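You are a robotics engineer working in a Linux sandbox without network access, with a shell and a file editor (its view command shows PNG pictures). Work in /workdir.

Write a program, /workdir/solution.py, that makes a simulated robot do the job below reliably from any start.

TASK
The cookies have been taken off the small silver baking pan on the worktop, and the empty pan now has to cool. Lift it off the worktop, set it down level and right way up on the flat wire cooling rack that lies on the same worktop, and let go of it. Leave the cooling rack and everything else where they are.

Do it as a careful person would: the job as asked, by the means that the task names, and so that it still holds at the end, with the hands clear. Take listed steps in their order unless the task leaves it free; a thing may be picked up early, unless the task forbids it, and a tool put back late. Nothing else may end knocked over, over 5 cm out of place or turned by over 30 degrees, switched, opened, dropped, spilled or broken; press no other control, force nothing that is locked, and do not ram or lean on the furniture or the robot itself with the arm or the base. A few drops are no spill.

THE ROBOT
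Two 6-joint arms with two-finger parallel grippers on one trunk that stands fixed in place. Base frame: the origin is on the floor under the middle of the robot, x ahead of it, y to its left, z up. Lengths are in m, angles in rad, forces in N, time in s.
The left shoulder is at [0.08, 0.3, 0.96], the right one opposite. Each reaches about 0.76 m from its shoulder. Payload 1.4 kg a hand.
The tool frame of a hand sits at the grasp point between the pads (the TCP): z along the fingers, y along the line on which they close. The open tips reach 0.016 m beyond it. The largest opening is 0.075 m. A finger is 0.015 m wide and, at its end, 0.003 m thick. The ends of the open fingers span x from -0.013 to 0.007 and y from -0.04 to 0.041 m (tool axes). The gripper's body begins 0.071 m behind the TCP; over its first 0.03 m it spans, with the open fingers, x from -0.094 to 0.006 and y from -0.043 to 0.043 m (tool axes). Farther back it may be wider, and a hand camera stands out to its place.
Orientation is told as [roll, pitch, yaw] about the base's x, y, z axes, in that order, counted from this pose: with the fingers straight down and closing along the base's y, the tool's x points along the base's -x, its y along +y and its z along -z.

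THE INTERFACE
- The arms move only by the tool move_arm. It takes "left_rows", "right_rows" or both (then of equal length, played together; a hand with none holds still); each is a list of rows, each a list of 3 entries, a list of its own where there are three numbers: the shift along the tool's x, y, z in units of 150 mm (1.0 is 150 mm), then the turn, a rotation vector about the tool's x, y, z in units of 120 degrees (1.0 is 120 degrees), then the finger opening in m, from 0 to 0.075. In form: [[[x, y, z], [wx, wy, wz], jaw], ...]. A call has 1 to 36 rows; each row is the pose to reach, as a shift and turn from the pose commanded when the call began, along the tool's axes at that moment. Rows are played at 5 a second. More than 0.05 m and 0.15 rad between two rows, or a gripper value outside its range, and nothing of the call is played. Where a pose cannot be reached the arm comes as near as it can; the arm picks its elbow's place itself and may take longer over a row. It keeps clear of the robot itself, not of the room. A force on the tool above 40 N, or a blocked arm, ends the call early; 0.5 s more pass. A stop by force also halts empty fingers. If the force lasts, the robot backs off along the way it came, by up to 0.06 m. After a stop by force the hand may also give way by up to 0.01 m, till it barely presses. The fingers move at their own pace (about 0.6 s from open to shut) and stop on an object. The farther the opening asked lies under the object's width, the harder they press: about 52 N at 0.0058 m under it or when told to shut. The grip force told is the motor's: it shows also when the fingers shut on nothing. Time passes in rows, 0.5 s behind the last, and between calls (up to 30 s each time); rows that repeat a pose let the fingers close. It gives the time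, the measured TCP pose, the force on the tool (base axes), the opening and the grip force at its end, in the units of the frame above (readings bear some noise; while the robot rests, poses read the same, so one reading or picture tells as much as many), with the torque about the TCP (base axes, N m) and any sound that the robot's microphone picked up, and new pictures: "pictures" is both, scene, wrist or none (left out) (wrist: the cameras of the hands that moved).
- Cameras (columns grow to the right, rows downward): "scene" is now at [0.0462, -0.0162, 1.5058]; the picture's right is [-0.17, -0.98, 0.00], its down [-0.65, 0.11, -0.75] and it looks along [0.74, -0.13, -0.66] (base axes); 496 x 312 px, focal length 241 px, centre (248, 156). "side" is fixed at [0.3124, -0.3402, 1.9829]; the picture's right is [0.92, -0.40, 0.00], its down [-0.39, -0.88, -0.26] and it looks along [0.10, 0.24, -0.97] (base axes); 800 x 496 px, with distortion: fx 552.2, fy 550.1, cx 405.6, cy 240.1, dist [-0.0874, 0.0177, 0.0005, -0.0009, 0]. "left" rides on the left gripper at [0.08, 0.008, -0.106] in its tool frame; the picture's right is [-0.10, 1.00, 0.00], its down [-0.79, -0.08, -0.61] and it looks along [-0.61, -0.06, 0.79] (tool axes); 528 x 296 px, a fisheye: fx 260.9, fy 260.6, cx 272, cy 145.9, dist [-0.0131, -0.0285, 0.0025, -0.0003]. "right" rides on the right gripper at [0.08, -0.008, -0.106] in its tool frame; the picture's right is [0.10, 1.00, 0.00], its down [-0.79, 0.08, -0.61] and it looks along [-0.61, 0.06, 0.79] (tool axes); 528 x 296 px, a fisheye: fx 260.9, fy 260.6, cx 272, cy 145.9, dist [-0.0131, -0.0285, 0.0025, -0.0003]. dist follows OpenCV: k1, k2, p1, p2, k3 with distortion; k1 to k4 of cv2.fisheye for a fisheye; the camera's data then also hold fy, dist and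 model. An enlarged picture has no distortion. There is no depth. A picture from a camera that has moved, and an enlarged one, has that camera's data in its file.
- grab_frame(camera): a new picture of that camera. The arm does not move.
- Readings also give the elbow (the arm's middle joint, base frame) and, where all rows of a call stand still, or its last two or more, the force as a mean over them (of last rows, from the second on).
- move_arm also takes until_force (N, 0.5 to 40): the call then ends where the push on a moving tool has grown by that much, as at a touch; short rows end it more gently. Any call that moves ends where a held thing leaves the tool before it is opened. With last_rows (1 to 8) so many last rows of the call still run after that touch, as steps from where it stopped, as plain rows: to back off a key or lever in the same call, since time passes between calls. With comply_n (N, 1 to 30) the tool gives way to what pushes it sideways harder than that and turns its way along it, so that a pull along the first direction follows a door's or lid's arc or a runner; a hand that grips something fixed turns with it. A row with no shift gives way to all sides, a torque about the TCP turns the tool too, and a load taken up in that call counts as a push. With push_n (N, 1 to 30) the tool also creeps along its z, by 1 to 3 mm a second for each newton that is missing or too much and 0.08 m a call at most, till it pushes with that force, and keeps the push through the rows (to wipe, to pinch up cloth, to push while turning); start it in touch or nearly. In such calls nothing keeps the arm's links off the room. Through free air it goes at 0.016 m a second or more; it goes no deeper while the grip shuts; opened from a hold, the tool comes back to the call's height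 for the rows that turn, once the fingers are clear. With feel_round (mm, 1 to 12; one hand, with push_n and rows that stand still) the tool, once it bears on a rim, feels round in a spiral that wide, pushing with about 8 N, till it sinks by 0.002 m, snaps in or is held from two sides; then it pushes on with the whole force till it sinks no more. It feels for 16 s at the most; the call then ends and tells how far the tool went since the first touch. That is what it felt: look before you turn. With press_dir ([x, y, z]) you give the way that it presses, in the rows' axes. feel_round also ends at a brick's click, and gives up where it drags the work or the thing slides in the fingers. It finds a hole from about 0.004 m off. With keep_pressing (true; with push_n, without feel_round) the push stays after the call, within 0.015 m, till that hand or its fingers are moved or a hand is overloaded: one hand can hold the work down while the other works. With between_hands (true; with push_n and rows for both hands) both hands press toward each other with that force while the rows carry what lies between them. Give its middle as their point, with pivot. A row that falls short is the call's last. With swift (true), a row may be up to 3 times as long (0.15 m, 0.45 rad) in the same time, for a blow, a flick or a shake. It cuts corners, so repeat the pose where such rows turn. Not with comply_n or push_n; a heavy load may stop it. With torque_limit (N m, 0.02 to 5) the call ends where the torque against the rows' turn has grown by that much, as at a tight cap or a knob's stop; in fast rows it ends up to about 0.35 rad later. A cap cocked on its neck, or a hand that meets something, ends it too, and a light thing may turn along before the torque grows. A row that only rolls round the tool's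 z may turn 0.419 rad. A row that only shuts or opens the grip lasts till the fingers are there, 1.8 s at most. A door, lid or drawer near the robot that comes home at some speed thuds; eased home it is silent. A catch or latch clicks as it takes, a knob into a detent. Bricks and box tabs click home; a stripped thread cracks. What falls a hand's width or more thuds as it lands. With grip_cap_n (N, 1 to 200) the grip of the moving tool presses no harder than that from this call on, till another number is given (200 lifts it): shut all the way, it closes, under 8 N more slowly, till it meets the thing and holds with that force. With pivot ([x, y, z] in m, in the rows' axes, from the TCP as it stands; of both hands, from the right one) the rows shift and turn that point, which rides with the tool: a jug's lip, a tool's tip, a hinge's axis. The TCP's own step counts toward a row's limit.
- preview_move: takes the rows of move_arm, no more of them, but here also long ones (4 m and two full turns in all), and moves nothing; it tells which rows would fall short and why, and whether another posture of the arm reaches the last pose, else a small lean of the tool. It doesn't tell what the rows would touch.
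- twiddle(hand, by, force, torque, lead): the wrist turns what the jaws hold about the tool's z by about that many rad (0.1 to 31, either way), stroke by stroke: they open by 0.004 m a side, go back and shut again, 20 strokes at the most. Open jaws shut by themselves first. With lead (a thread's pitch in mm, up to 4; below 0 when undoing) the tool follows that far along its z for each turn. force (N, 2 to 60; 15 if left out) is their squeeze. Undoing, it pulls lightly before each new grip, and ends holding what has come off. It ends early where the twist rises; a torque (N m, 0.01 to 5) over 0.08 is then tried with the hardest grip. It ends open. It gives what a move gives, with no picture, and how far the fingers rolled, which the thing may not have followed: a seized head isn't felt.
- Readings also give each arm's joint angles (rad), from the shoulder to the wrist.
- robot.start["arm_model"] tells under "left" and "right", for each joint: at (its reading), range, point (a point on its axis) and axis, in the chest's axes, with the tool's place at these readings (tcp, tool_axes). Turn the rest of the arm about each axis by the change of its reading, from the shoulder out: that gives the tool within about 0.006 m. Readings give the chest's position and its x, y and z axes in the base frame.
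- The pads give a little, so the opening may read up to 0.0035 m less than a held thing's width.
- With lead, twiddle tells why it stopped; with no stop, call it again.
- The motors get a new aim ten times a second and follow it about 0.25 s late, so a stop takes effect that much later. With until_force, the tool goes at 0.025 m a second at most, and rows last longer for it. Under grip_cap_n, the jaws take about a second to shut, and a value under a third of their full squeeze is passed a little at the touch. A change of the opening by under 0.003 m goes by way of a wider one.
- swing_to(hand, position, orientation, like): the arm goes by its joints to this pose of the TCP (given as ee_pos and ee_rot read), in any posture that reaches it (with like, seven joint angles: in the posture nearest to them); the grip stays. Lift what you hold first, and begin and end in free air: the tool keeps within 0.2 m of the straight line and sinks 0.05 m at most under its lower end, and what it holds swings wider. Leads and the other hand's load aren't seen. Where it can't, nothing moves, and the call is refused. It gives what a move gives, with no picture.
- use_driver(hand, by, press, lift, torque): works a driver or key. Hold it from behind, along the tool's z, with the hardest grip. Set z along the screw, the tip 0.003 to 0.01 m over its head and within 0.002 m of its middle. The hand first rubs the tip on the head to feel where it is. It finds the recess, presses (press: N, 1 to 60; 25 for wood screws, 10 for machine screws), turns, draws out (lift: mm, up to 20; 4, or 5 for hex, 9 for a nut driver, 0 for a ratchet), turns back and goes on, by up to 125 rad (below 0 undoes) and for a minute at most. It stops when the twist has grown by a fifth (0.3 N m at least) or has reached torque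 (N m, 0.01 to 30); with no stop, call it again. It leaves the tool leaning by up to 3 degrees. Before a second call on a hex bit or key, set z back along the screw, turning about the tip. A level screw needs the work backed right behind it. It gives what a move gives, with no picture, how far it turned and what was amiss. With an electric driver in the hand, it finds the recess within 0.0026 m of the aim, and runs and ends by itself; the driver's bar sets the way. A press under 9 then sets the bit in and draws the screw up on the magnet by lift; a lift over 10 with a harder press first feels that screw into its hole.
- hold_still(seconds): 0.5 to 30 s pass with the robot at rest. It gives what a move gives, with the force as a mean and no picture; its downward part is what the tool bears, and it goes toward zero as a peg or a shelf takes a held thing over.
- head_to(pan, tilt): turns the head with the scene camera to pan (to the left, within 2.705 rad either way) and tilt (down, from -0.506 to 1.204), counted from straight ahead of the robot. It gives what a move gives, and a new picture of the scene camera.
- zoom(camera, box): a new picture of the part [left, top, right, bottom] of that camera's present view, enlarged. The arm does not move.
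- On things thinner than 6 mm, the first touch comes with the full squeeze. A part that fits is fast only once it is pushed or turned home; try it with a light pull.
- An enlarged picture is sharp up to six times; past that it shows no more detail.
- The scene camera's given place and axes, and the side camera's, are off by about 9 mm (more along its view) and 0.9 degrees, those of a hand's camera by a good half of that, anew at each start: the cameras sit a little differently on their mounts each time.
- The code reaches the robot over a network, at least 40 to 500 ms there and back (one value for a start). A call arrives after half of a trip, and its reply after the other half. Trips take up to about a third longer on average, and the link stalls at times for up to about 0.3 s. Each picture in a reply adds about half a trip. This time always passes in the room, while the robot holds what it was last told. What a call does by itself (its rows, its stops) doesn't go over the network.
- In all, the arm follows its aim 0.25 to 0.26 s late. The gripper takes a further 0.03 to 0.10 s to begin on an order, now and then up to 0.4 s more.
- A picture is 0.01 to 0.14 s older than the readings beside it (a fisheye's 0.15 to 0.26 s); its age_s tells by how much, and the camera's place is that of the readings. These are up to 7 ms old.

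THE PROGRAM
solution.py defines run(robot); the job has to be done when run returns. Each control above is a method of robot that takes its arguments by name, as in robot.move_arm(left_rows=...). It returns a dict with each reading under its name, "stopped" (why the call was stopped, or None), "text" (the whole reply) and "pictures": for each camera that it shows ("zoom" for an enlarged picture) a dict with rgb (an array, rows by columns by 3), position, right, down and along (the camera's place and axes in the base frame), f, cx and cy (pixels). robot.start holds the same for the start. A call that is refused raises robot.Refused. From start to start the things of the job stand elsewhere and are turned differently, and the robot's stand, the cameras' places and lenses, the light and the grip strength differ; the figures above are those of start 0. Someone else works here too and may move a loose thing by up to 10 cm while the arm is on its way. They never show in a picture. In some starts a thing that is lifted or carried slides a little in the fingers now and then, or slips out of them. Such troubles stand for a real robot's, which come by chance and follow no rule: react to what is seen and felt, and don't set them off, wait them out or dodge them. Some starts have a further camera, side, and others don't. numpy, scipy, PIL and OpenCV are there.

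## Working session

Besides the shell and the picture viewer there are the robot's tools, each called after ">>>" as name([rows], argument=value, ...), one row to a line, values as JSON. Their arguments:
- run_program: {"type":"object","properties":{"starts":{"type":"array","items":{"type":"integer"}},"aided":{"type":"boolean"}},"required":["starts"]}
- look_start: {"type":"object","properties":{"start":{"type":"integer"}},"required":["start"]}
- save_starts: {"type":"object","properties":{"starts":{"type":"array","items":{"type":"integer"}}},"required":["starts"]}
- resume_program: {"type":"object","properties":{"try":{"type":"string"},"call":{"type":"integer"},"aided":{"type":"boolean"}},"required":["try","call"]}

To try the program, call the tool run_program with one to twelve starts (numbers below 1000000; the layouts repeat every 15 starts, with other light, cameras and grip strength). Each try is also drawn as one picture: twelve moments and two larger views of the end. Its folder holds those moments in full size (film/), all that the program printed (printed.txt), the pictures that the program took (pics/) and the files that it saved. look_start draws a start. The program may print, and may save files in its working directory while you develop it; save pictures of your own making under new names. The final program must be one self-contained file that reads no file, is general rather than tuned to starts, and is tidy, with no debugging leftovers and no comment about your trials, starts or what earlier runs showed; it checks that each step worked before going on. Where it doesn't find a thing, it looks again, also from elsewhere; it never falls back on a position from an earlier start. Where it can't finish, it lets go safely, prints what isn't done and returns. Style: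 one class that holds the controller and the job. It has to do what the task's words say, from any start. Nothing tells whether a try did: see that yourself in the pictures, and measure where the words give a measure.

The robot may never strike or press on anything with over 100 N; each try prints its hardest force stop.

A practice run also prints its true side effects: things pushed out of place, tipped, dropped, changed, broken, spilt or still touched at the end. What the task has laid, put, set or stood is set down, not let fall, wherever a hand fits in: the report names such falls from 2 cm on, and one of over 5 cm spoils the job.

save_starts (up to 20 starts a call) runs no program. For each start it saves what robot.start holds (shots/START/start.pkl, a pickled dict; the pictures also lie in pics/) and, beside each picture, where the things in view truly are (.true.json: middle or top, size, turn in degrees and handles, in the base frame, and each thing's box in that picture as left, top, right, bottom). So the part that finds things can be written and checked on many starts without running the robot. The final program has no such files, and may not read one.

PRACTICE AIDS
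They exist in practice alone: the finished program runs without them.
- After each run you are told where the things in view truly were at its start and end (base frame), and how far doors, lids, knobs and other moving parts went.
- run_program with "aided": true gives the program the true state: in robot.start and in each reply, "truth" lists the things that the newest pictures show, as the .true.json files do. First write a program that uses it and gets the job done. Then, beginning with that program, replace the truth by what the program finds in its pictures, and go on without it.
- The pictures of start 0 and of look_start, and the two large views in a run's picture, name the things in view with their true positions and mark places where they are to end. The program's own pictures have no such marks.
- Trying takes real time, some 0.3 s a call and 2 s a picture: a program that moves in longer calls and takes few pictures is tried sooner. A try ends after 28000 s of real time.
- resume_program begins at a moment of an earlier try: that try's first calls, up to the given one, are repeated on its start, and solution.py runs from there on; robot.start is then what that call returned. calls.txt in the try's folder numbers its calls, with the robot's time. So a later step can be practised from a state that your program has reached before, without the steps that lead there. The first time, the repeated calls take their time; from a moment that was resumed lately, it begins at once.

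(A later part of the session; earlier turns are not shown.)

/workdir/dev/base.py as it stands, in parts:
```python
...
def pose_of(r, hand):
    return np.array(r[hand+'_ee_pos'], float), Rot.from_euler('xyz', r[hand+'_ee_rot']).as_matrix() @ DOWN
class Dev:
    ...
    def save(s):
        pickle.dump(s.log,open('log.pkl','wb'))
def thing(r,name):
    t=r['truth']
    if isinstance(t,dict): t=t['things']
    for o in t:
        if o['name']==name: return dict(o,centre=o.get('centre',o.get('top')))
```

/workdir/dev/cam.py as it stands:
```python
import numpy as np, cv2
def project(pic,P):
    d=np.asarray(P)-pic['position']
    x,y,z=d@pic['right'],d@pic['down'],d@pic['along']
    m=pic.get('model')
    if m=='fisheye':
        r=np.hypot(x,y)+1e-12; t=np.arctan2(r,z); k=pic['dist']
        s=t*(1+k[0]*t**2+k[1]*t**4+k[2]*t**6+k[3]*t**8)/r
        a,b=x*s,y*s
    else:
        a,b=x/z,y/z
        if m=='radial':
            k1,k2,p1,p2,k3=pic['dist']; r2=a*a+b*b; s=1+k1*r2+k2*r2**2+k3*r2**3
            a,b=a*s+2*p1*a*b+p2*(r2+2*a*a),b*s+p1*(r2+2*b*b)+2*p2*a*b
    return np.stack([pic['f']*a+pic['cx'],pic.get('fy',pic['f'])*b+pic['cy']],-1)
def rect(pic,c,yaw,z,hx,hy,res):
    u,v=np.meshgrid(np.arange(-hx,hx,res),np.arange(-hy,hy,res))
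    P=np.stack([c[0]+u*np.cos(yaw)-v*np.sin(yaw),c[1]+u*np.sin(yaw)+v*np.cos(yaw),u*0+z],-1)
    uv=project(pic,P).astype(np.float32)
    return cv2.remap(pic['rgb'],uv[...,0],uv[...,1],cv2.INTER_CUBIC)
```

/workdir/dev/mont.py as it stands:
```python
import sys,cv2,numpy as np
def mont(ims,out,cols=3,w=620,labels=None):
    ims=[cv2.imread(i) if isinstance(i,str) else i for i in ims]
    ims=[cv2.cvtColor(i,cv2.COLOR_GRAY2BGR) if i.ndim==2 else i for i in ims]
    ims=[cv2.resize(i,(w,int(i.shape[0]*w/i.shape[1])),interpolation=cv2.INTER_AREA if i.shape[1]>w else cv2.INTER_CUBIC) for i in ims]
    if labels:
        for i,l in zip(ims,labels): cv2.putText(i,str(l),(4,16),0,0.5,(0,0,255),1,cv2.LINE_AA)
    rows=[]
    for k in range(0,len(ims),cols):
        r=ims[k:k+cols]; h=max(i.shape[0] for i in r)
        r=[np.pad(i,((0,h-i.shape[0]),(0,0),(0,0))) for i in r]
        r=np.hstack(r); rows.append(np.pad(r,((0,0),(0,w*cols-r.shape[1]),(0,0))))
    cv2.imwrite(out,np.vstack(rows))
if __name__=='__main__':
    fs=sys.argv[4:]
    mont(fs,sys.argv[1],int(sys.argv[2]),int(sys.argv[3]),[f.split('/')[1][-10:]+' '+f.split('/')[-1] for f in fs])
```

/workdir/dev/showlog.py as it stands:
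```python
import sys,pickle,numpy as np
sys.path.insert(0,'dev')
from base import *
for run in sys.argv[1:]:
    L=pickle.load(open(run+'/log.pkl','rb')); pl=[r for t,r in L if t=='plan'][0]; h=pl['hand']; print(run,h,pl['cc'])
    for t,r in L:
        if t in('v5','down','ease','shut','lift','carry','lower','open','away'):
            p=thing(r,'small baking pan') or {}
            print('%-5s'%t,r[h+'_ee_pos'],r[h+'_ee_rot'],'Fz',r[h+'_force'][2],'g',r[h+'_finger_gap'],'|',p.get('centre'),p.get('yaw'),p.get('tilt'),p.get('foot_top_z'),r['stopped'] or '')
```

```bash
cd /workdir; python3 dev/showlog.py runs/008_start8 runs/008_start9 runs/008_start14 | grep -v -e ^down -e ^v5 | awk '!/^lower/ || (++n%2==0)' | tr -d ',' 
```

```text
runs/008_start8 left (1 -1 -20)
ease  [0.4695 -0.0816 0.9364] [0.56 -0.3 -1.892] Fz 2.7 g 0.0199 | [0.565 -0.095 0.922] 82.0 0 [0.91 0.935] 
shut  [0.4708 -0.0824 0.9369] [0.565 -0.302 -1.899] Fz 1.1 g 0.0077 | [0.565 -0.095 0.923] 82.0 0 [0.91 0.935] 
lift  [0.4685 -0.083 0.9395] [0.562 -0.295 -1.901] Fz -3.2 g 0.0077 | [0.564 -0.094 0.924] 82.0 0 [0.91 0.937] 
lift  [0.4633 -0.0752 0.9522] [0.532 -0.255 -1.887] Fz -5.9 g 0.0077 | [0.558 -0.086 0.932] 82.0 4 [0.908 0.956] 
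lift  [0.4734 -0.0828 1.0028] [0.63 -0.286 -1.911] Fz -1.1 g 0.0073 | [0.566 -0.093 0.948] 83.0 18 [0.905 0.992] 
lift  [0.4732 -0.0835 1.0015] [0.632 -0.284 -1.914] Fz -4.9 g 0.0073 | [0.566 -0.093 0.948] 83.0 18 [0.905 0.992] 
lift  [0.4682 -0.0788 1.0383] [0.611 -0.277 -1.911] Fz -7.2 g 0.0073 | [0.55 -0.087 0.966] 82.0 31 [0.901 1.03] 
carry [0.4984 0.2256 1.0371] [0.654 -0.307 -1.836] Fz -2.7 g 0.0073 | [0.581 0.214 0.968] 87.0 30 [0.901 1.034] 
lower [0.5022 0.2271 1.03] [0.679 -0.295 -1.841] Fz 2.4 g 0.0073 | [0.588 0.216 0.964] 87.0 27 [0.902 1.026] 
lower [0.5049 0.2275 1.0188] [0.701 -0.286 -1.852] Fz 2.6 g 0.0073 | [0.593 0.218 0.958] 87.0 24 [0.903 1.013] 
lower [0.507 0.2268 1.0079] [0.721 -0.279 -1.861] Fz 2.2 g 0.0073 | [0.599 0.217 0.952] 87.0 20 [0.904 1.0] 
lower [0.5095 0.2263 0.9978] [0.747 -0.271 -1.874] Fz 3.7 g 0.0073 | [0.604 0.216 0.947] 86.0 17 [0.905 0.989] 
lower [0.5108 0.2255 0.9878] [0.768 -0.266 -1.883] Fz 2.2 g 0.0073 | [0.608 0.215 0.944] 86.0 13 [0.908 0.979] 
lower [0.5049 0.2267 0.9668] [0.745 -0.265 -1.878] Fz 1.9 g 0.0077 | [0.605 0.217 0.94] 86.0 3 [0.921 0.96] 
lower [0.5071 0.2264 0.9599] [0.766 -0.265 -1.878] Fz 5.9 g 0.0073 | [0.609 0.22 0.937] 89.0 3 [0.917 0.956] 
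open  [0.5033 0.2271 0.9523] [0.745 -0.283 -1.853] Fz 3.8 g 0.0178 | [0.607 0.22 0.935] 88.0 6 [0.908 0.962] 
away  [0.4613 0.2323 0.9881] [0.652 -0.302 -1.804] Fz -3.2 g 0.0175 | [0.58 0.224 0.935] 88.0 5 [0.908 0.961] 
away  [0.4608 0.232 1.0069] [0.644 -0.304 -1.803] Fz -2.1 g 0.0749 | [0.58 0.224 0.935] 88.0 5 [0.908 0.961] 
runs/008_start9 right (3 1 -30)
ease  [0.4537 -0.303 0.932] [-0.599 -0.448 1.822] Fz 2.9 g 0.0201 | [0.545 -0.305 0.922] -92.0 0 [0.91 0.935] 
shut  [0.4532 -0.3028 0.9312] [-0.595 -0.452 1.815] Fz 1.3 g 0.0078 | [0.551 -0.305 0.922] -92.0 0 [0.91 0.935] 
lift  [0.4484 -0.3019 0.9343] [-0.594 -0.452 1.815] Fz -2.4 g 0.0078 | [0.546 -0.303 0.923] -91.0 1 [0.91 0.937] 
lift  [0.4452 -0.303 0.9614] [-0.607 -0.443 1.819] Fz -5.9 g 0.0078 | [0.539 -0.303 0.936] -91.0 9 [0.907 0.965] 
lift  [0.4475 -0.3032 0.9823] [-0.637 -0.43 1.836] Fz -4.9 g 0.0078 | [0.541 -0.302 0.955] -90.0 10 [0.924 0.986] 
lift  [0.4515 -0.3029 0.9877] [-0.654 -0.427 1.846] Fz -5.5 g 0.0078 | [0.545 -0.302 0.962] -90.0 9 [0.933 0.991] 
lift  [0.4526 -0.3034 0.9984] [-0.654 -0.427 1.845] Fz -5.5 g 0.0078 | [0.546 -0.302 0.972] -90.0 9 [0.943 1.001] 
carry [0.4543 0.1489 1.0018] [-0.681 -0.373 1.899] Fz -7.4 g 0.0078 | [0.555 0.151 0.962] -80.0 10 [0.928 0.997] 
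lower [0.4579 0.1519 0.9926] [-0.703 -0.368 1.899] Fz -0.6 g 0.0078 | [0.559 0.153 0.956] -81.0 8 [0.925 0.986] 
lower [0.4617 0.1548 0.978] [-0.721 -0.37 1.909] Fz 1.7 g 0.0078 | [0.564 0.154 0.947] -82.0 5 [0.927 0.968] 
lower [0.4617 0.1563 0.9635] [-0.726 -0.374 1.911] Fz 2.5 g 0.0078 | [0.565 0.155 0.94] -82.0 0 [0.928 0.953] 
open  [0.4653 0.1588 0.9663] [-0.761 -0.388 1.922] Fz -0.6 g 0.0177 | [0.568 0.155 0.94] -83.0 0 [0.928 0.953] 
away  [0.4327 0.1564 1.0153] [-0.742 -0.377 1.916] Fz -4.4 g 0.0177 | [0.568 0.155 0.94] -83.0 0 [0.928 0.953] 
away  [0.4312 0.1545 1.0506] [-0.763 -0.394 1.918] Fz -5.2 g 0.0747 | [0.568 0.155 0.94] -83.0 0 [0.928 0.953] 
runs/008_start14 left (0 -1 0)
ease  [0.4221 -0.0592 0.9346] [0.517 0.003 -2.114] Fz -0.3 g 0.0199 | [0.533 -0.126 0.922] 149.0 0 [0.91 0.935] 
shut  [0.4252 -0.0616 0.9365] [0.532 0.002 -2.117] Fz -0.5 g 0.0076 | [0.532 -0.125 0.923] 150.0 0 [0.91 0.936] 
lift  [0.424 -0.0606 0.9407] [0.524 0.005 -2.119] Fz -3.8 g 0.0076 | [0.531 -0.123 0.924] 150.0 1 [0.91 0.939] 
lift  [0.4168 -0.0536 0.9575] [0.487 0.016 -2.114] Fz -5.5 g 0.0076 | [0.524 -0.114 0.932] 150.0 5 [0.909 0.956] 
lift  [0.4229 -0.0602 0.9915] [0.555 -0.005 -2.113] Fz -4.7 g 0.0078 | [0.526 -0.121 0.949] 149.0 12 [0.906 0.992] 
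lift  [0.4244 -0.0597 0.9932] [0.56 -0.002 -2.11] Fz -6.0 g 0.0078 | [0.527 -0.121 0.95] 149.0 13 [0.906 0.993] 
lift  [0.4228 -0.058 1.0386] [0.572 -0.005 -2.11] Fz -8.1 g 0.008 | [0.524 -0.119 0.99] 149.0 15 [0.941 1.039] 
carry [0.4643 0.1803 1.0327] [0.555 -0.04 -1.588] Fz -5.6 g 0.008 | [0.581 0.173 0.984] 178.0 17 [0.929 1.04] 
lower [0.4649 0.1796 1.03] [0.56 -0.043 -1.581] Fz -1.0 g 0.008 | [0.582 0.173 0.982] 179.0 17 [0.927 1.037] 
lower [0.4702 0.1791 1.0189] [0.585 -0.047 -1.578] Fz 0.7 g 0.0078 | [0.589 0.173 0.975] 179.0 15 [0.923 1.026] 
lower [0.4762 0.179 1.0078] [0.618 -0.047 -1.574] Fz 2.5 g 0.0078 | [0.597 0.175 0.969] 179.0 12 [0.924 1.015] 
lower [0.4784 0.1791 0.9976] [0.634 -0.047 -1.574] Fz 2.8 g 0.0078 | [0.6 0.176 0.964] 180.0 10 [0.924 1.004] 
lower [0.4776 0.1799 0.9828] [0.635 -0.045 -1.576] Fz 2.3 g 0.0078 | [0.601 0.177 0.957] -180.0 7 [0.925 0.989] 
lower [0.4756 0.1801 0.9649] [0.626 -0.04 -1.576] Fz 1.6 g 0.0078 | [0.601 0.178 0.949] -180.0 4 [0.927 0.971] 
lower [0.4775 0.1803 0.9546] [0.639 -0.04 -1.58] Fz 4.6 g 0.0076 | [0.603 0.18 0.943] -179.0 1 [0.928 0.958] 
open  [0.4769 0.1799 0.9544] [0.637 -0.037 -1.583] Fz 0.2 g 0.0176 | [0.602 0.181 0.94] -179.0 0 [0.928 0.953] 
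away  [0.4439 0.1816 1.0011] [0.625 -0.05 -1.569] Fz -1.9 g 0.0176 | [0.602 0.181 0.94] -179.0 0 [0.928 0.953] 
away  [0.4441 0.1808 1.0217] [0.625 -0.049 -1.571] Fz -2.3 g 0.075 | [0.602 0.181 0.94] -179.0 0 [0.928 0.953] 
```

```bash
cd /workdir; cat > dev/lp.py <<'EOF'
import pickle,sys
sys.path.insert(0,'dev')
from mont import mont
def load(run): return pickle.load(open(run+'/log.pkl','rb'))
def pics(L,tag,cam=None):
    return [p for t,r in L if t==tag for c,p in r.get('pictures',{}).items() if cam is None or c in cam]
W=('left','right')
EOF
python3 - <<'EOF'
import sys; sys.path.insert(0,'dev')
from lp import *
ims=[];lab=[]
for s in (8,9,14):
    L=load(f'runs/008_start{s}')
    for t,p in (('ease',pics(L,'ease',W)[0]),('shutzoom',pics(L,'shutzoom')[0]),('lift',pics(L,'lift',W)[-1])):
        im=p['rgb'][...,::-1]
        if t=='shutzoom': im=im[60:400]
        ims.append(im.copy()); lab.append(f'{s} {t}')
mont(ims,'pics/m0.png',3,528,lab)
EOF
```

```text
(no output)
```

View /workdir/pics/m0.png

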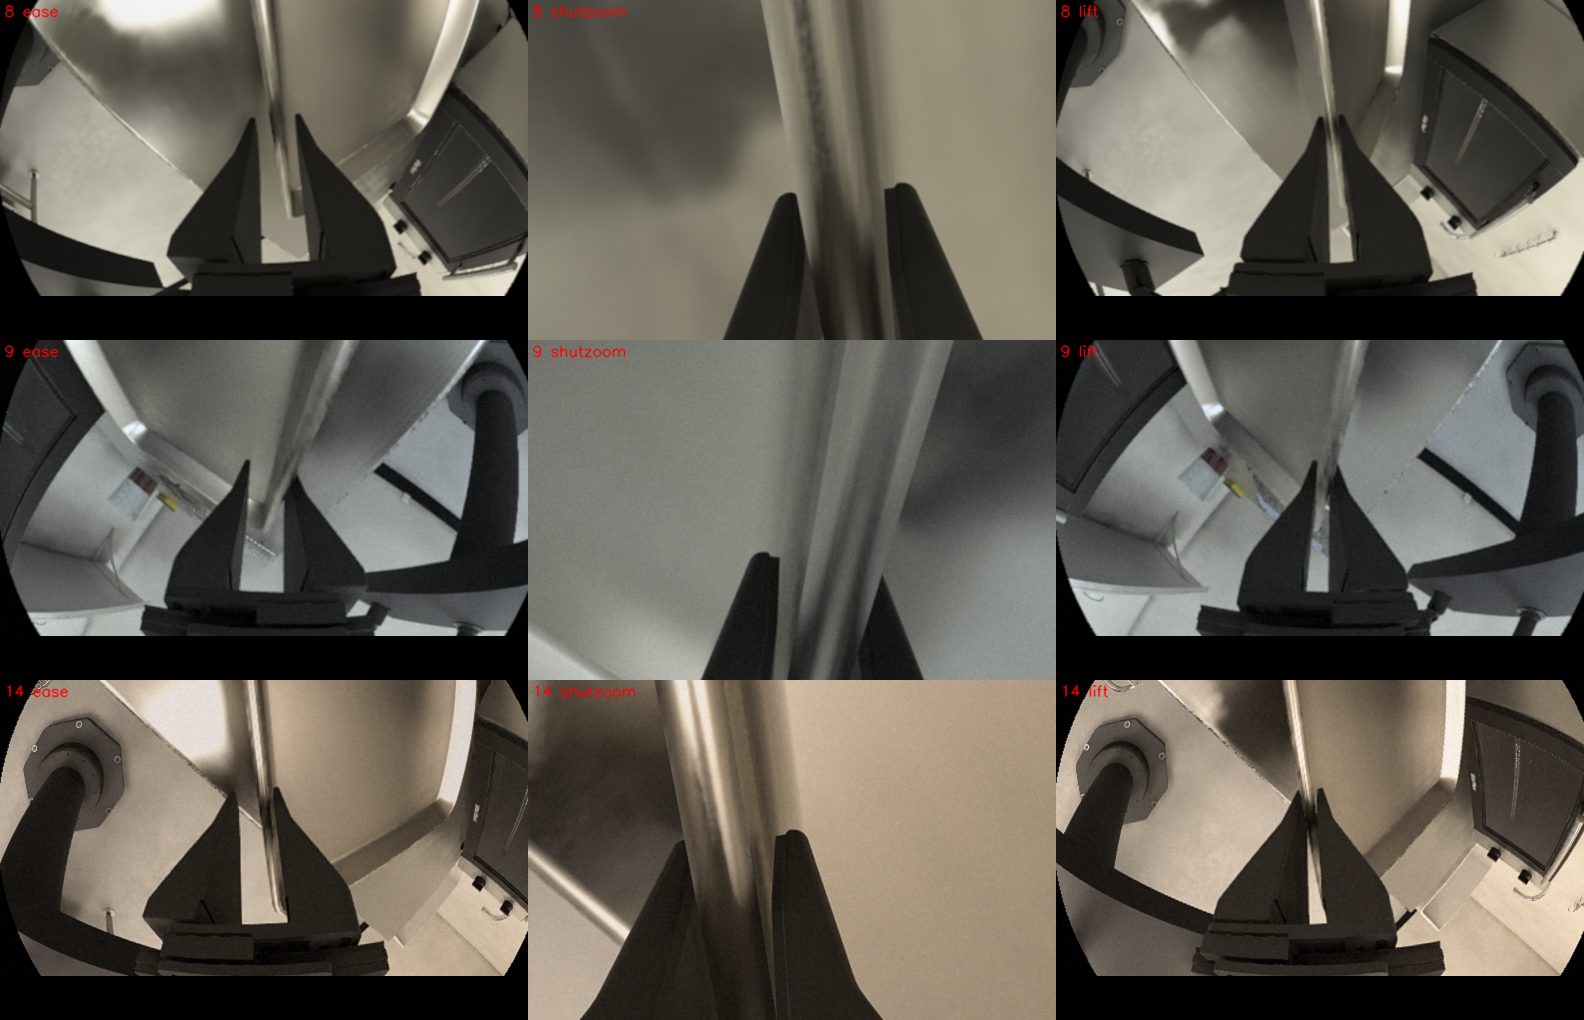

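```bash
cd /workdir
cat > dev/fit.py <<'EOF'
import numpy as np, cv2
from scipy.spatial.transform import Rotation as Rot
from scipy.ndimage import gaussian_filter1d, uniform_filter1d
from cam import project
def rv(v): return Rot.from_rotvec(v).as_matrix()
U=np.array([0,0,1.])
def unit(v): return v/np.linalg.norm(v,axis=-1,keepdims=True)
def outline(hx,hy,r,z,piece=0.025,per=8):
    """pieces x points: position, outward normal"""
    P=[];N=[];S=[]
    for k in range(4):
        a,b=(hx,hy) if k%2==0 else (hy,hx); Z=rv(U*k*np.pi/2)
        n=int(round(2*(b-r)/piece)); t=((np.arange(n*per)+.5)/(n*per)*2-1)*(b-r)
        P.append(np.stack([0*t+a,t,0*t+z],1)@Z.T); N.append(np.tile(Z[:,0],(len(t),1))); S+=[k]*n
        if r>0.015:
            w=(np.arange(2*per)+.5)/(2*per)*np.pi/2; nn=np.stack([np.cos(w),np.sin(w),0*w],1)
            P.append(([a-r,b-r,z]+r*nn)@Z.T); N.append(nn@Z.T); S+=[-1]*2
    return np.vstack(P).reshape(-1,per,3),np.vstack(N).reshape(-1,per,3),np.array(S)
BEAD=0.00225
RIM=outline(0.13-BEAD,0.10-BEAD,0.03-BEAD,0.025-BEAD)
FLOOR=outline(0.113,0.0825,0.012,0.0015)
def sample(img,uv):
    sh=uv.shape[:-1]; uv=(uv.reshape(sh[0],-1,2)-0.5).astype(np.float32)
    return cv2.remap(img,uv[...,0],uv[...,1],cv2.INTER_LINEAR,borderValue=np.nan).reshape(sh)
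def usable(pic,gap=None):
    g=pic['rgb'].astype(np.float32).mean(2)
    img=np.log(g+20)
    if gap is not None:
        h,w=g.shape; yy,xx=np.mgrid[:h,:w]
        sm=cv2.GaussianBlur(g,(0,0),1.5)
        level=np.median(sm[h-25:h-5,w//2-60:w//2+60])
        zone=(yy>95)&(np.abs(xx-w/2)<gap*930+25+(yy-95)*0.75)
        bad=(zone&(sm<level*1.3+14))|(yy>250)|(np.hypot(xx-pic['cx'],yy-pic['cy'])>262)
        img[cv2.dilate(bad.astype(np.uint8),np.ones((5,5),np.uint8))>0]=np.nan
    return img
def strips(pic,img,p,R,curve,offs):
    P=curve[0]@R.T+p; T=np.cross(U,curve[1])@R.T
    v=P-pic['position']; s=unit(np.cross(T,v)); s*=np.sign((s*(curve[1]@R.T)).sum(-1,keepdims=True).mean(1,keepdims=True))
    Q=P[:,:,None]+s[:,:,None]*offs[:,None]
    I=sample(img,project(pic,Q))
    I[(v@pic['along'])<0.02]=np.nan
    return I,P.mean(1),unit(s.mean(1)),np.linalg.norm(v,axis=-1).mean(1)
def draw(pic,p,R,im=None,col=(0,0,255),scale=1):
    if im is None: im=cv2.resize(pic['rgb'][...,::-1].copy(),None,fx=scale,fy=scale,interpolation=cv2.INTER_CUBIC)
    for C in (RIM,FLOOR):
        for u,v in project(pic,C[0][:,::3].reshape(-1,3)@R.T+p):
            if abs(u)<2000 and abs(v)<2000: cv2.circle(im,(int((u*scale-.5)*4),int((v*scale-.5)*4)),3,col,-1,cv2.LINE_AA,2)
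    return im
STEP=0.0005
def evidence(pic,img,p,R,span):
    offs=np.arange(-round(span/STEP)-16,round(span/STEP)+17)*STEP
    tabs=[];Ps=[];Ss=[];kind=[]
    for ci,curve in enumerate((RIM,FLOOR)):
        I,P,S,dist=strips(pic,img,p,R,curve,offs)
        G=np.gradient(I,axis=2); ok=np.isfinite(G)
        g=np.where(ok,G,0).sum(1)/np.maximum(ok.sum(1),1); seen=ok.mean(1)>0.55
        px=dist/pic['f']/STEP
        g=np.stack([gaussian_filter1d(a,max(0.6,0.5*k)) for a,k in zip(g,px)])
        e=np.abs(g)*np.maximum(px,1.5)[:,None]
        e=e/(e+0.035)
        e=np.where(seen,e,np.nan)
        def sh(k): return np.roll(e,-k,1)
        if ci==0:
            t=0.3*(sh(4)+sh(-4))+0.4*np.mean([sh(k) for k in (-2,0,2)],0)-0.4*np.mean([sh(k) for k in (9,12,-9,-12)],0)
        else:
            t=0.6*(np.mean([sh(k) for k in (-3,-1,1,3)],0)-0.4*np.mean([sh(k) for k in (10,14,-10,-14)],0))
            n=curve[1].mean(1)@R.T; wall=-n*np.cos(0.52)+R[:,2]*np.sin(0.52)
            t[(wall*unit(pic['position']-P)).sum(1)<0.2]=np.nan
        tabs.append(t[:,16:-16]); Ps.append(P); Ss.append(S); kind+=[ci]*len(P)
    return np.vstack(tabs),np.vstack(Ps),np.vstack(Ss),np.array(kind)
def fit(pic,img,p,R,sig_t,sig_r,about,spans=(0.03,0.012,0.006),rng=np.random.default_rng(0),N=6000):
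    sig=np.r_[np.broadcast_to(sig_t,3),np.broadcast_to(sig_r,3)]; x0=np.zeros(6)
    p0,R0=p,R
    for span in spans:
        tab,P,S,kind=evidence(pic,img,p,R,span); c=tab.shape[1]//2
        keep=np.isfinite(tab).any(1); T=np.nan_to_num(tab[keep],nan=0.08)
        J=np.hstack([S,np.cross(P-about-x0[:3],S)])[keep]/STEP*sig
        rows=np.arange(len(T))
        def value(X,T):
            idx=np.clip(np.rint(X@J.T+c).astype(int),0,2*c)
            return T[rows,idx].sum(1)-0.25*((X+x0/sig)**2).sum(1)
        H=J.T@J/len(J)
        def noise(n,size):
            L=np.linalg.cholesky(np.linalg.inv(H/(size/STEP)**2*6+np.eye(6)))
            return rng.standard_normal((n,6))@L.T
        X=noise(N,span*0.6); size=span*0.25
        while size>0.0003:
            Ts=gaussian_filter1d(T,size/STEP*0.5,axis=1); Ts[:,[0,-1]]=0
            X=X[np.argsort(-value(X,Ts))[:N//20]]
            X=np.vstack([X,np.repeat(X,19,0)+noise(len(X)*19,size)]); size*=0.7
        v=value(X,T); x0=x0+X[np.argmax(v)]*sig
        D=rv(x0[3:]); p=about+x0[:3]+D@(p0-about); R=D@R0
    tab,P,S,kind=evidence(pic,img,p,R,0.001); t=tab[:,2]
    return p,R,x0,dict(total=np.nansum(t),rim=np.nanmean(t[kind==0]),floor=np.nanmean(t[kind==1]),n=int(np.isfinite(t[kind==0]).sum()))
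EOF
cat > dev/t1.py <<'EOF'
import sys; sys.path.insert(0,'dev')
from lp import *; from fit import *; from base import *
import time
np.set_printoptions(precision=1,suppress=True,linewidth=200)
ims=[];lab=[]
for s in (5,8,9,14):
    L=load(f'runs/008_start{s}'); h=[r for t,r in L if t=='plan'][0]['hand']; pan=None
    for t,r in L:
        if 'truth' in r: pan=thing(r,'small baking pan') or pan
        if t in ('view','v2','v3','v4','v5','ease','shut'):
            pic=r['pictures'][h]; img=usable(pic,r[h+'_finger_gap']); tp,tR=pose_of(r,h)
            p=np.r_[pan['centre'][:2],0.91]; R=rv(U*np.radians(pan['yaw']))
            t0=time.time(); p2,R2,x,q=fit(pic,img,p,R,0.01,0.06,tp)
            print(s,'%-5s'%t,x[:3]*1000,np.degrees(x[3:]),{k:round(float(v),2) for k,v in q.items()},'%.1fs'%(time.time()-t0))
            if t in('view','v4','ease'):
                im=draw(pic,p2,R2); im[np.isnan(img)]//=2; ims.append(im); lab.append(f'{s} {t}')
mont(ims,'pics/m0.png',3,528,lab)
EOF
python3 dev/t1.py 2>&1 | grep -v Warn
```

```text
5 view  [1.1 2.7 0.4] [ 2.8 -2.9 -1.4] {'total': 11.21, 'rim': 0.55, 'floor': 0.3, 'n': 15.0} 0.1s
5 v2    [2.9 1.4 3.5] [ 2.2 -2.2 -2.3] {'total': 11.37, 'rim': 0.53, 'floor': 0.31, 'n': 16.0} 0.1s
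5 v3    [6.9 1.4 0.8] [ 2.8 -2.3 -1.2] {'total': 11.79, 'rim': 0.53, 'floor': 0.3, 'n': 17.0} 0.1s
5 v4    [ 5.4 -1.9  5.1] [ 2.  -1.6 -1.1] {'total': 10.89, 'rim': 0.52, 'floor': 0.32, 'n': 16.0} 0.1s
5 v5    [ 5.9 -1.3  4.9] [ 2.7 -1.2 -1.5] {'total': 11.94, 'rim': 0.56, 'floor': 0.33, 'n': 16.0} 0.1s
5 ease  [ 1.3 -1.1  4.2] [ 2.6 -1.9 -2.4] {'total': 11.17, 'rim': 0.51, 'floor': 0.33, 'n': 16.0} 0.1s
5 shut  [ 6.  -0.3  5.1] [ 2.7 -1.2 -1.3] {'total': 10.7, 'rim': 0.53, 'floor': 0.32, 'n': 14.0} 0.1s
8 view  [-1.8 -3.   6. ] [-2.3 -2.1 -1.8] {'total': 9.3, 'rim': 0.67, 'floor': 0.33, 'n': 11.0} 0.1s
8 v2    [5.7 2.  3.8] [-1.9 -2.3 -0.7] {'total': 8.79, 'rim': 0.62, 'floor': 0.33, 'n': 11.0} 0.0s
8 v3    [2.8 0.9 8.3] [-2.5 -1.8 -0.9] {'total': 14.25, 'rim': 0.62, 'floor': 0.28, 'n': 19.0} 0.1s
8 v4    [ 3.  -2.7  7.7] [-2.1 -1.8 -0.4] {'total': 14.44, 'rim': 0.62, 'floor': 0.3, 'n': 19.0} 0.1s
8 v5    [3.6 0.4 8.6] [-1.9 -1.5 -0.7] {'total': 14.76, 'rim': 0.57, 'floor': 0.3, 'n': 21.0} 0.1s
8 ease  [ 0.9 -2.9 10.8] [-1.4 -1.7  0.6] {'total': 14.2, 'rim': 0.54, 'floor': 0.31, 'n': 21.0} 0.1s
8 shut  [-0.7 -1.3 12.5] [-0.7 -1.7 -0.7] {'total': 11.17, 'rim': 0.51, 'floor': 0.3, 'n': 16.0} 0.1s
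9 view  [-0.4  0.2  3.4] [ 0.8 -2.2 -1.5] {'total': 11.09, 'rim': 0.52, 'floor': 0.27, 'n': 17.0} 0.1s
9 v2    [-5.2 -2.6  2.7] [-0.4 -1.2 -2.5] {'total': 5.49, 'rim': 0.4, 'floor': 0.04, 'n': 13.0} 0.1s
9 v3    [-0.3 -4.9  4. ] [-1.9 -1.6 -3.4] {'total': 10.92, 'rim': 0.53, 'floor': 0.3, 'n': 16.0} 0.1s
9 v4    [ 0.9 -3.   4.4] [-3.  -1.5 -2.8] {'total': 12.07, 'rim': 0.51, 'floor': 0.32, 'n': 18.0} 0.1s
9 v5    [ 2.1 -1.1  3.9] [-2.1 -0.3 -2.1] {'total': 13.2, 'rim': 0.53, 'floor': 0.33, 'n': 20.0} 0.1s
9 ease  [3.  4.  3.6] [-2.2 -0.5 -1.9] {'total': 13.47, 'rim': 0.49, 'floor': 0.35, 'n': 21.0} 0.1s
9 shut  [ 1.8 -1.7  4.5] [-1.9 -0.4 -2.1] {'total': 12.15, 'rim': 0.56, 'floor': 0.33, 'n': 16.0} 0.1s
14 view  [-2.9 -2.2  1.6] [ 0.  -1.5 -1.1] {'total': 17.26, 'rim': 0.65, 'floor': 0.38, 'n': 19.0} 0.1s
14 v2    [-0.5 -0.5  2.7] [-0.4 -1.  -1.1] {'total': 17.09, 'rim': 0.62, 'floor': 0.36, 'n': 21.0} 0.1s
14 v3    [-3.5  5.6  4.4] [-0.3 -0.8 -1. ] {'total': 17.52, 'rim': 0.61, 'floor': 0.37, 'n': 22.0} 0.1s
14 v4    [-1.5  0.9  2.6] [ 0.1 -0.9 -0.9] {'total': 17.33, 'rim': 0.62, 'floor': 0.36, 'n': 21.0} 0.1s
14 v5    [-5.5  1.9  2.3] [-0.2 -1.2 -0.5] {'total': 16.68, 'rim': 0.61, 'floor': 0.37, 'n': 20.0} 0.1s
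14 ease  [-8.2  4.4  3.2] [-0.1 -1.7 -0.6] {'total': 14.77, 'rim': 0.52, 'floor': 0.36, 'n': 20.0} 0.1s
14 shut  [-6.4  3.6  4.2] [-0.1 -1.3 -0.7] {'total': 16.14, 'rim': 0.52, 'floor': 0.34, 'n': 22.0} 0.1s
```

View /workdir/pics/m0.png

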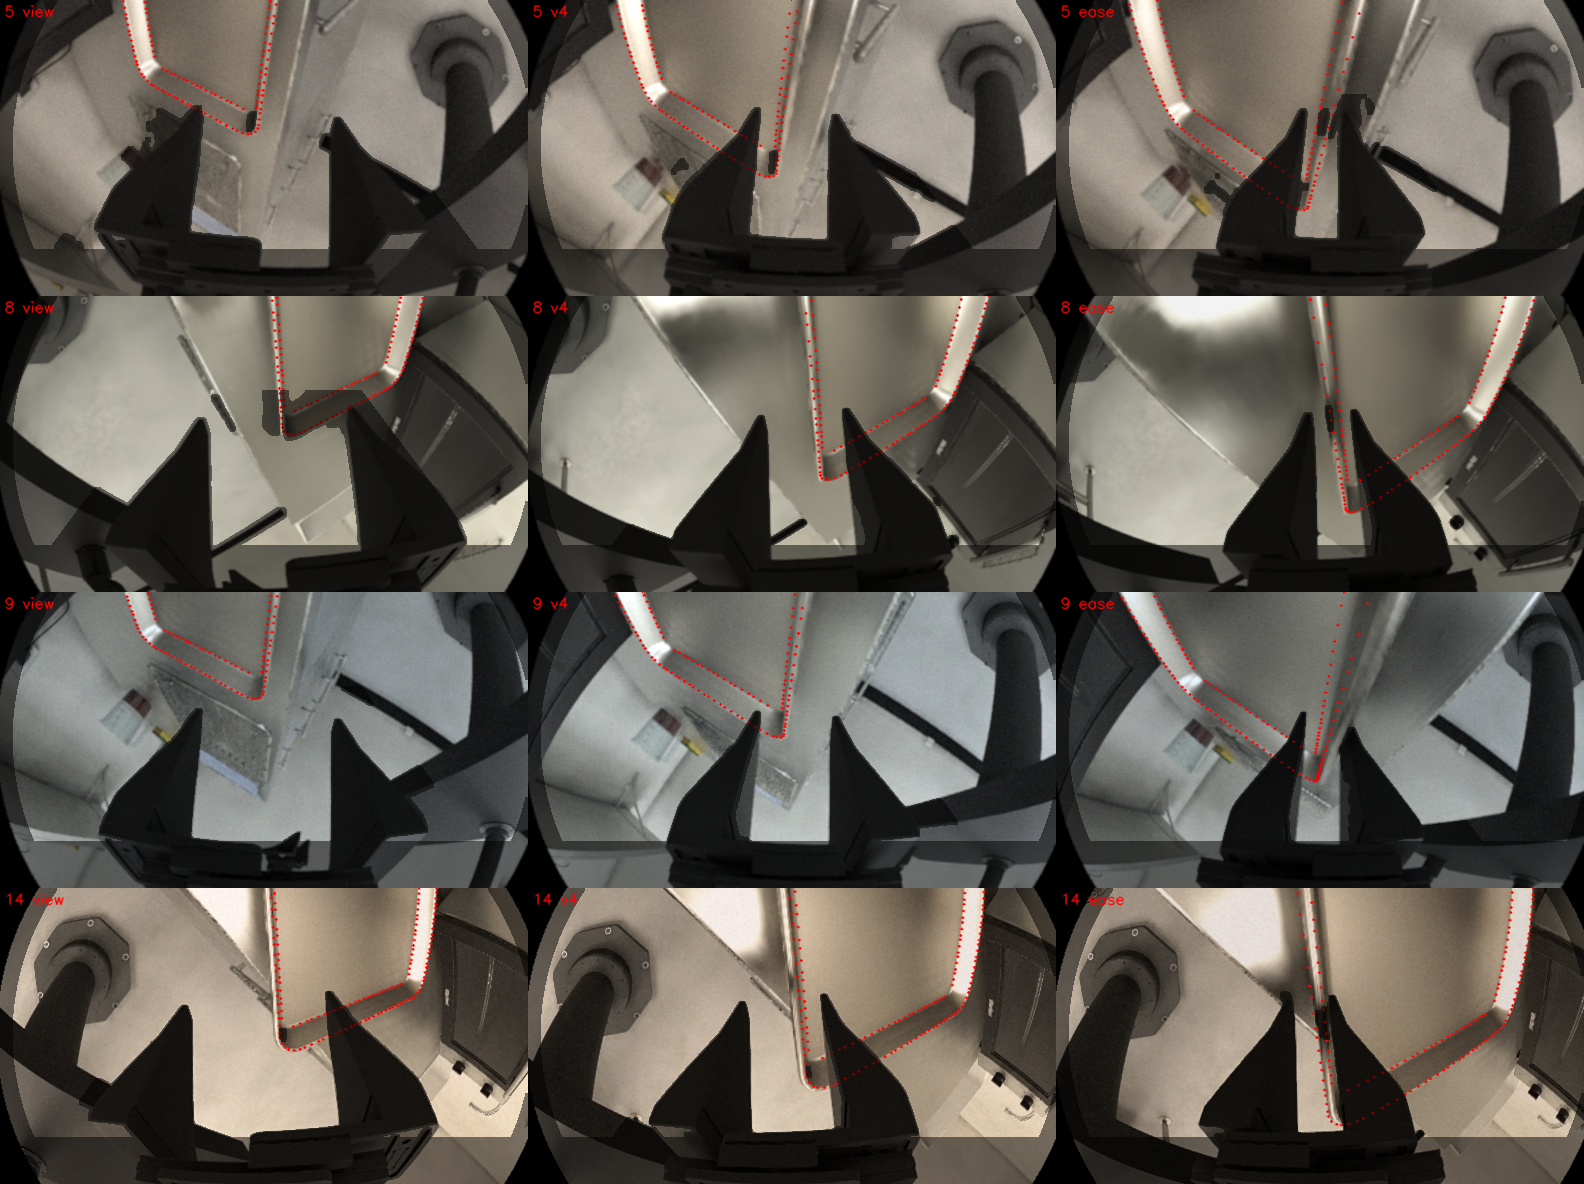

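>>> save_starts(starts=[15,16,17,18,19,20,21,22,23,24,25,26,27,28,29,30,31,32,33,34])

```text
shots/15: start.pkl, pics/000_scene.true.json, pics/000_right.true.json, pics/000_left.true.json, pics/000_side.true.json
shots/16: start.pkl, pics/000_scene.true.json, pics/000_right.true.json, pics/000_left.true.json, pics/000_side.true.json
shots/17: start.pkl, pics/000_scene.true.json, pics/000_right.true.json, pics/000_left.true.json, pics/000_side.true.json
shots/18: start.pkl, pics/000_scene.true.json, pics/000_right.true.json, pics/000_left.true.json, pics/000_side.true.json
shots/19: start.pkl, pics/000_scene.true.json, pics/000_right.true.json, pics/000_left.true.json, pics/000_side.true.json
shots/20: start.pkl, pics/000_scene.true.json, pics/000_right.true.json, pics/000_left.true.json, pics/000_side.true.json
shots/21: start.pkl, pics/000_scene.true.json, pics/000_right.true.json, pics/000_left.true.json, pics/000_side.true.json
shots/22: start.pkl, pics/000_scene.true.json, pics/000_right.true.json, pics/000_left.true.json, pics/000_side.true.json
shots/23: start.pkl, pics/000_scene.true.json, pics/000_right.true.json, pics/000_left.true.json, pics/000_side.true.json
shots/24: start.pkl, pics/000_scene.true.json, pics/000_right.true.json, pics/000_left.true.json, pics/000_side.true.json
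shots/25: start.pkl, pics/000_scene.true.json, pics/000_right.true.json, pics/000_left.true.json, pics/000_side.true.json
shots/26: start.pkl, pics/000_scene.true.json, pics/000_right.true.json, pics/000_left.true.json, pics/000_side.true.json
shots/27: start.pkl, pics/000_scene.true.json, pics/000_right.true.json, pics/000_left.true.json, pics/000_side.true.json
shots/28: start.pkl, pics/000_scene.true.json, pics/000_right.true.json, pics/000_left.true.json, pics/000_side.true.json
shots/29: start.pkl, pics/000_scene.true.json, pics/000_right.true.json, pics/000_left.true.json, pics/000_side.true.json
shots/30: start.pkl, pics/000_scene.true.json, pics/000_right.true.json, pics/000_left.true.json, pics/000_side.true.json
shots/31: start.pkl, pics/000_scene.true.json, pics/000_right.true.json, pics/000_left.true.json, pics/000_side.true.json
shots/32: start.pkl, pics/000_scene.true.json, pics/000_right.true.json, pics/000_left.true.json, pics/000_side.true.json
shots/33: start.pkl, pics/000_scene.true.json, pics/000_right.true.json, pics/000_left.true.json, pics/000_side.true.json
shots/34: start.pkl, pics/000_scene.true.json, pics/000_right.true.json, pics/000_left.true.json, pics/000_side.true.json
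```

```bash
cd /workdir
python3 - <<'EOF'
import pickle,numpy as np,cv2,sys
sys.path.insert(0,'dev')
from mont import mont
ims=[]
print([s for s in range(35) if 'side' not in pickle.load(open(f'shots/{s}/start.pkl','rb'))['pictures']])
print({(p['f'],p['cx'],p['cy'],p['rgb'].shape) for s in range(35) for c,p in pickle.load(open(f'shots/{s}/start.pkl','rb'))['pictures'].items() if c in('left','right')})
for s in range(15,27):
    d=pickle.load(open(f'shots/{s}/start.pkl','rb'))
    for h in ('left','right'):
        ims.append(d['pictures'][h]['rgb'][80:200,150:390,::-1].copy())
mont(ims,'pics/m0.png',4,400)
EOF
```

```text
[]
{(260.9, 272.0, 145.9, (296, 528, 3))}
```

View /workdir/pics/m0.png

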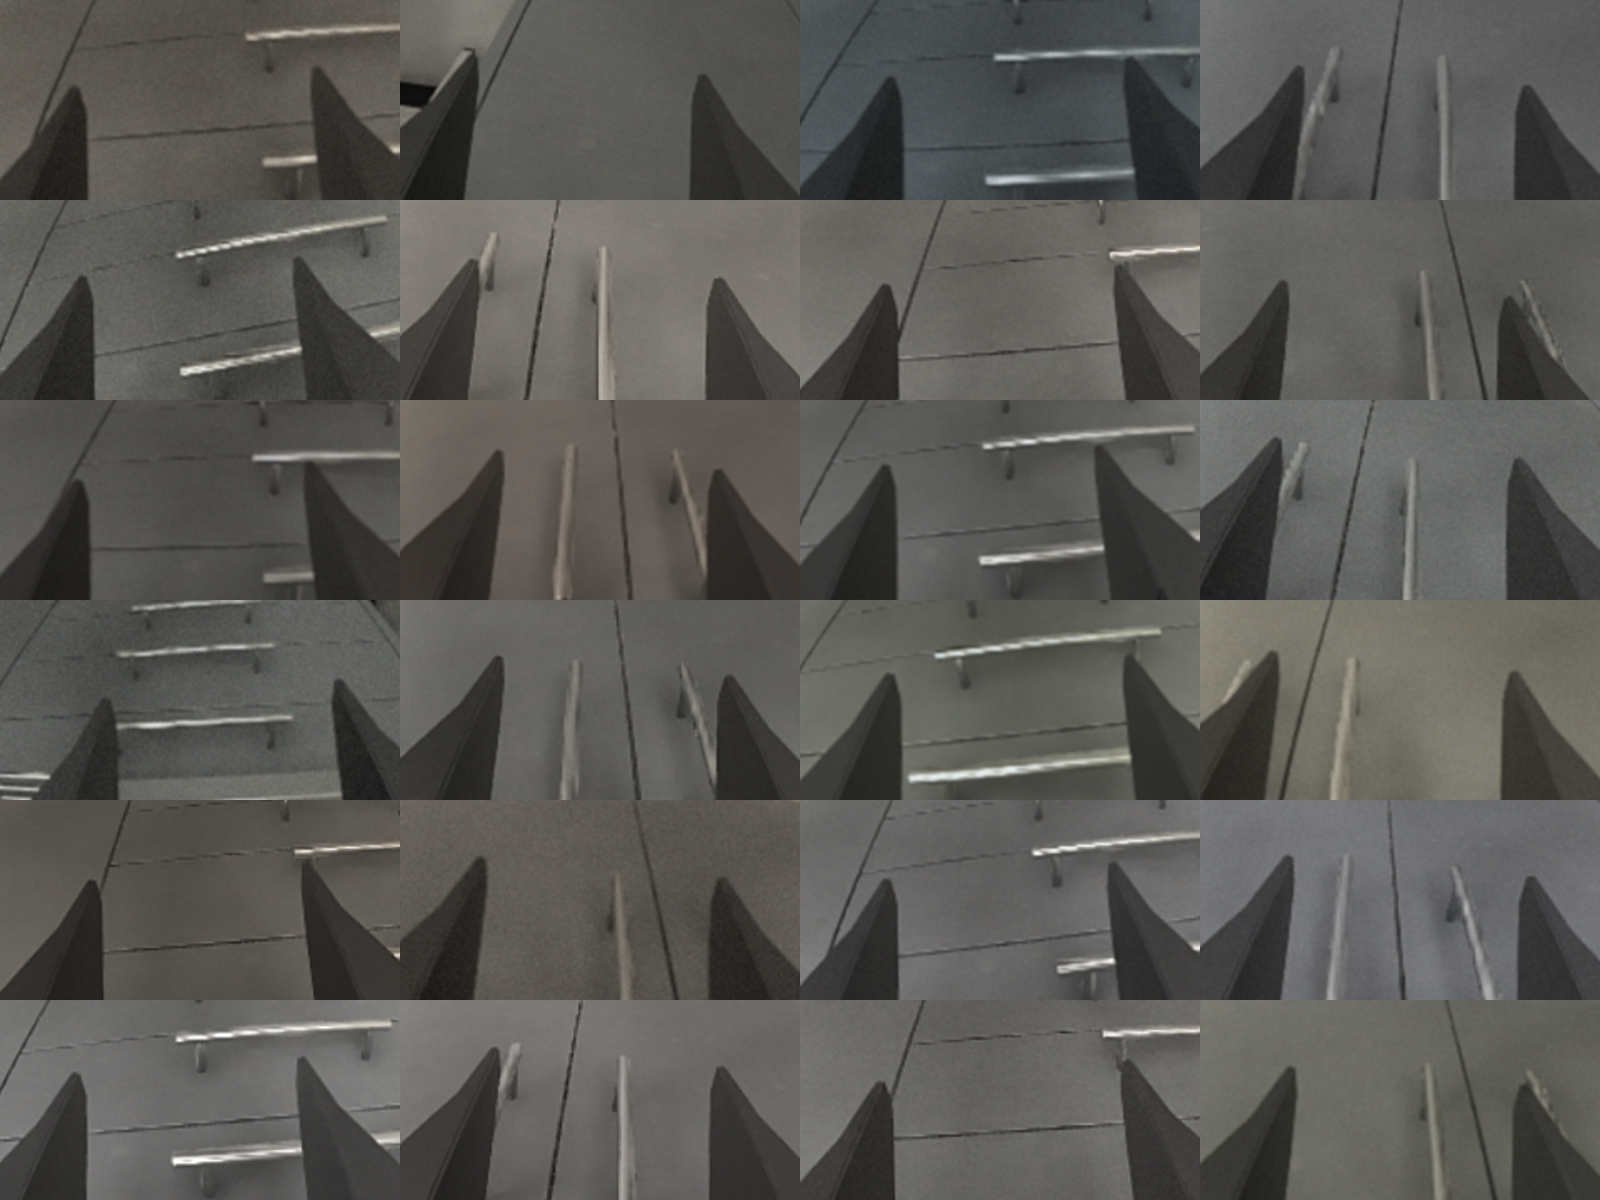

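```bash
cd /workdir; cat > dev/mount.py <<'EOF'
import sys; sys.path.insert(0,'dev')
from fit import *; from base import pose_of
import pickle
from scipy.optimize import minimize
def toolpic(pic,p,R):
    return dict(pic,position=R.T@(pic['position']-p),right=R.T@pic['right'],down=R.T@pic['down'],along=R.T@pic['along'])
def grads(pic):
    g=cv2.GaussianBlur(np.log(pic['rgb'].astype(np.float32).mean(2)+10),(0,0),1.0)
    return cv2.Sobel(g,cv2.CV_32F,1,0)/8,cv2.Sobel(g,cv2.CV_32F,0,1)/8
def edge(F,gap,counts=(8,8,8,4,4,8,8)):
    P=[];T=[]
    for side in (1,-1):
        K=(F+[0,gap/2,0])*[1,side,1]
        if side<0: K=K[::-1]; c=counts[::-1]
        else: c=counts
        for a,b,n in zip(K[:-1],K[1:],c):
            P.append(a+np.outer((np.arange(n)+.5)/n,b-a)); T.append(np.tile(unit(b-a),(n,1)))
    return np.vstack(P),np.vstack(T)
def score(tp,G,P,T,D):
    t=unit(project(tp,P+T*1e-4)-project(tp,P)); uv=project(tp,P-D[:,None])
    g=np.nan_to_num(-sample(G[0],uv)*t[:,1]+sample(G[1],uv)*t[:,0])
    return (g/(np.abs(g)+0.06)).mean(1)
def grid(n,s): return (np.indices((2*n+1,)*3).reshape(3,-1).T-n)*s
def solve(tp,G,F,gap,d=None):
    P,T=edge(F,gap)
    for n,s in ((12,0.001),(4,0.0003)) if d is None else ((4,0.0003),):
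        D=grid(n,s)+(0 if d is None else d); v=score(tp,G,P,T,D); d=D[np.argmax(v)]
    return d,v.max()
if __name__=='__main__':
    data=[]
    for s in range(35):
        d=pickle.load(open(f'shots/{s}/start.pkl','rb'))
        for h in ('left','right'):
            data.append((toolpic(d['pictures'][h],*pose_of(d,h)),grads(d['pictures'][h]),d[h+'_finger_gap']))
    F=np.array([[.007,.019,-.03],[.007,.011,-.015],[.007,.006,0],[.007,.003,.016],[.007,0.0005,.016],[-.004,0,.016],[-.02,0,-.002],[-.035,0,-.025]])
    free=[(0,1),(1,1),(2,1),(3,1),(3,0),(4,1),(5,1),(6,1),(7,1),(5,0)]
    for it in range(7):
        res=[solve(tp,G,F,gap) for tp,G,gap in data]; D=np.array([r[0] for r in res]); S=np.array([r[1] for r in res])
        good=S>np.percentile(S,10); m=D[good].mean(0); m[1]=0
        print(it,S.mean().round(3),S.min().round(3),(D[good].mean(0)*1e3).round(1),(D[good].std(0)*1e3).round(1))
        F=F-m; D=D-m
        def mk(x):
            K=F.copy()
            for (i,j),v in zip(free,x): K[i,j]+=v*1e-3
            K[4,0]=K[3,0]; return K
        f=lambda x:-np.mean([score(tp,G,*edge(mk(x),gap),d[None])[0] for (tp,G,gap),d in list(zip(data,D))[it%2::2]+list(zip(data,D))[1-it%2::4]])+1e-4*x@x
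        F=mk(minimize(f,np.zeros(len(free)),method='Powell',options=dict(maxfev=250,xtol=0.05)).x)
    np.set_printoptions(suppress=True); print(F.round(4).tolist()); np.save('dev/F.npy',F)
    res=[solve(tp,G,F,gap) for tp,G,gap in data]
    print(np.sort([r[1] for r in res]).round(2)); D=np.array([r[0] for r in res])*1e3; print(D.mean(0),D.std(0),np.abs(D).max(0))
    ims=[]
    for i in list(np.argsort([r[1] for r in res])[:4])+[16,17,10,11]:
        tp,G,gap=data[i]; im=cv2.resize(tp['rgb'][...,::-1],None,fx=3,fy=3,interpolation=cv2.INTER_CUBIC)
        for u,v in project(tp,edge(F,gap)[0]-res[i][0]): cv2.circle(im,(int(u*3),int(v*3)),1,(0,0,255),-1)
        ims.append(im[270:630,420:1200])
    from mont import mont; mont(ims[:2]+ims[4:6],'pics/m0.png',2,780)
EOF
time python3 dev/mount.py
```

```text
0 0.656 0.593 [2.5 0.5 2.4] [4.3 3.4 5.6]
1 0.715 0.653 [-0.4  0.5  0.2] [4.3 3.7 5.7]
2 0.715 0.653 [ 0.   0.5 -0. ] [4.3 3.7 5.8]
3 0.715 0.653 [ 0.   0.5 -0. ] [4.3 3.7 5.8]
4 0.715 0.653 [ 0.   0.5 -0. ] [4.3 3.7 5.8]
5 0.715 0.654 [ 0.   0.5 -0. ] [4.3 3.7 5.8]
6 0.715 0.654 [ 0.   0.5 -0. ] [4.3 3.7 5.8]
[[0.0048, 0.0173, -0.0324], [0.0048, 0.0106, -0.0174], [0.0048, 0.0064, -0.0024], [0.0063, 0.0025, 0.0136], [0.0063, -0.0001, 0.0136], [-0.0066, -0.0, 0.0136], [-0.0222, 0.0004, -0.0044], [-0.0372, 0.0005, -0.0274]]
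[0.65 0.67 0.68 0.68 0.69 0.69 0.69 0.69 0.69 0.69 0.7  0.7  0.7  0.7
 0.7  0.7  0.7  0.7  0.7  0.7  0.7  0.71 0.71 0.71 0.71 0.71 0.71 0.71
 0.71 0.71 0.71 0.72 0.72 0.72 0.72 0.72 0.72 0.72 0.72 0.72 0.72 0.72
 0.72 0.72 0.72 0.72 0.72 0.73 0.73 0.73 0.73 0.73 0.73 0.73 0.73 0.73
 0.73 0.73 0.73 0.73 0.74 0.74 0.74 0.74 0.74 0.74 0.74 0.74 0.74 0.75]
[-0.00285714  0.63857143 -0.12285714] [4.43785571 3.58374476 5.57984054] [10.6  8.7 12.3]
real	1m30.653s
user	1m24.920s
sys	0m8.793s
```

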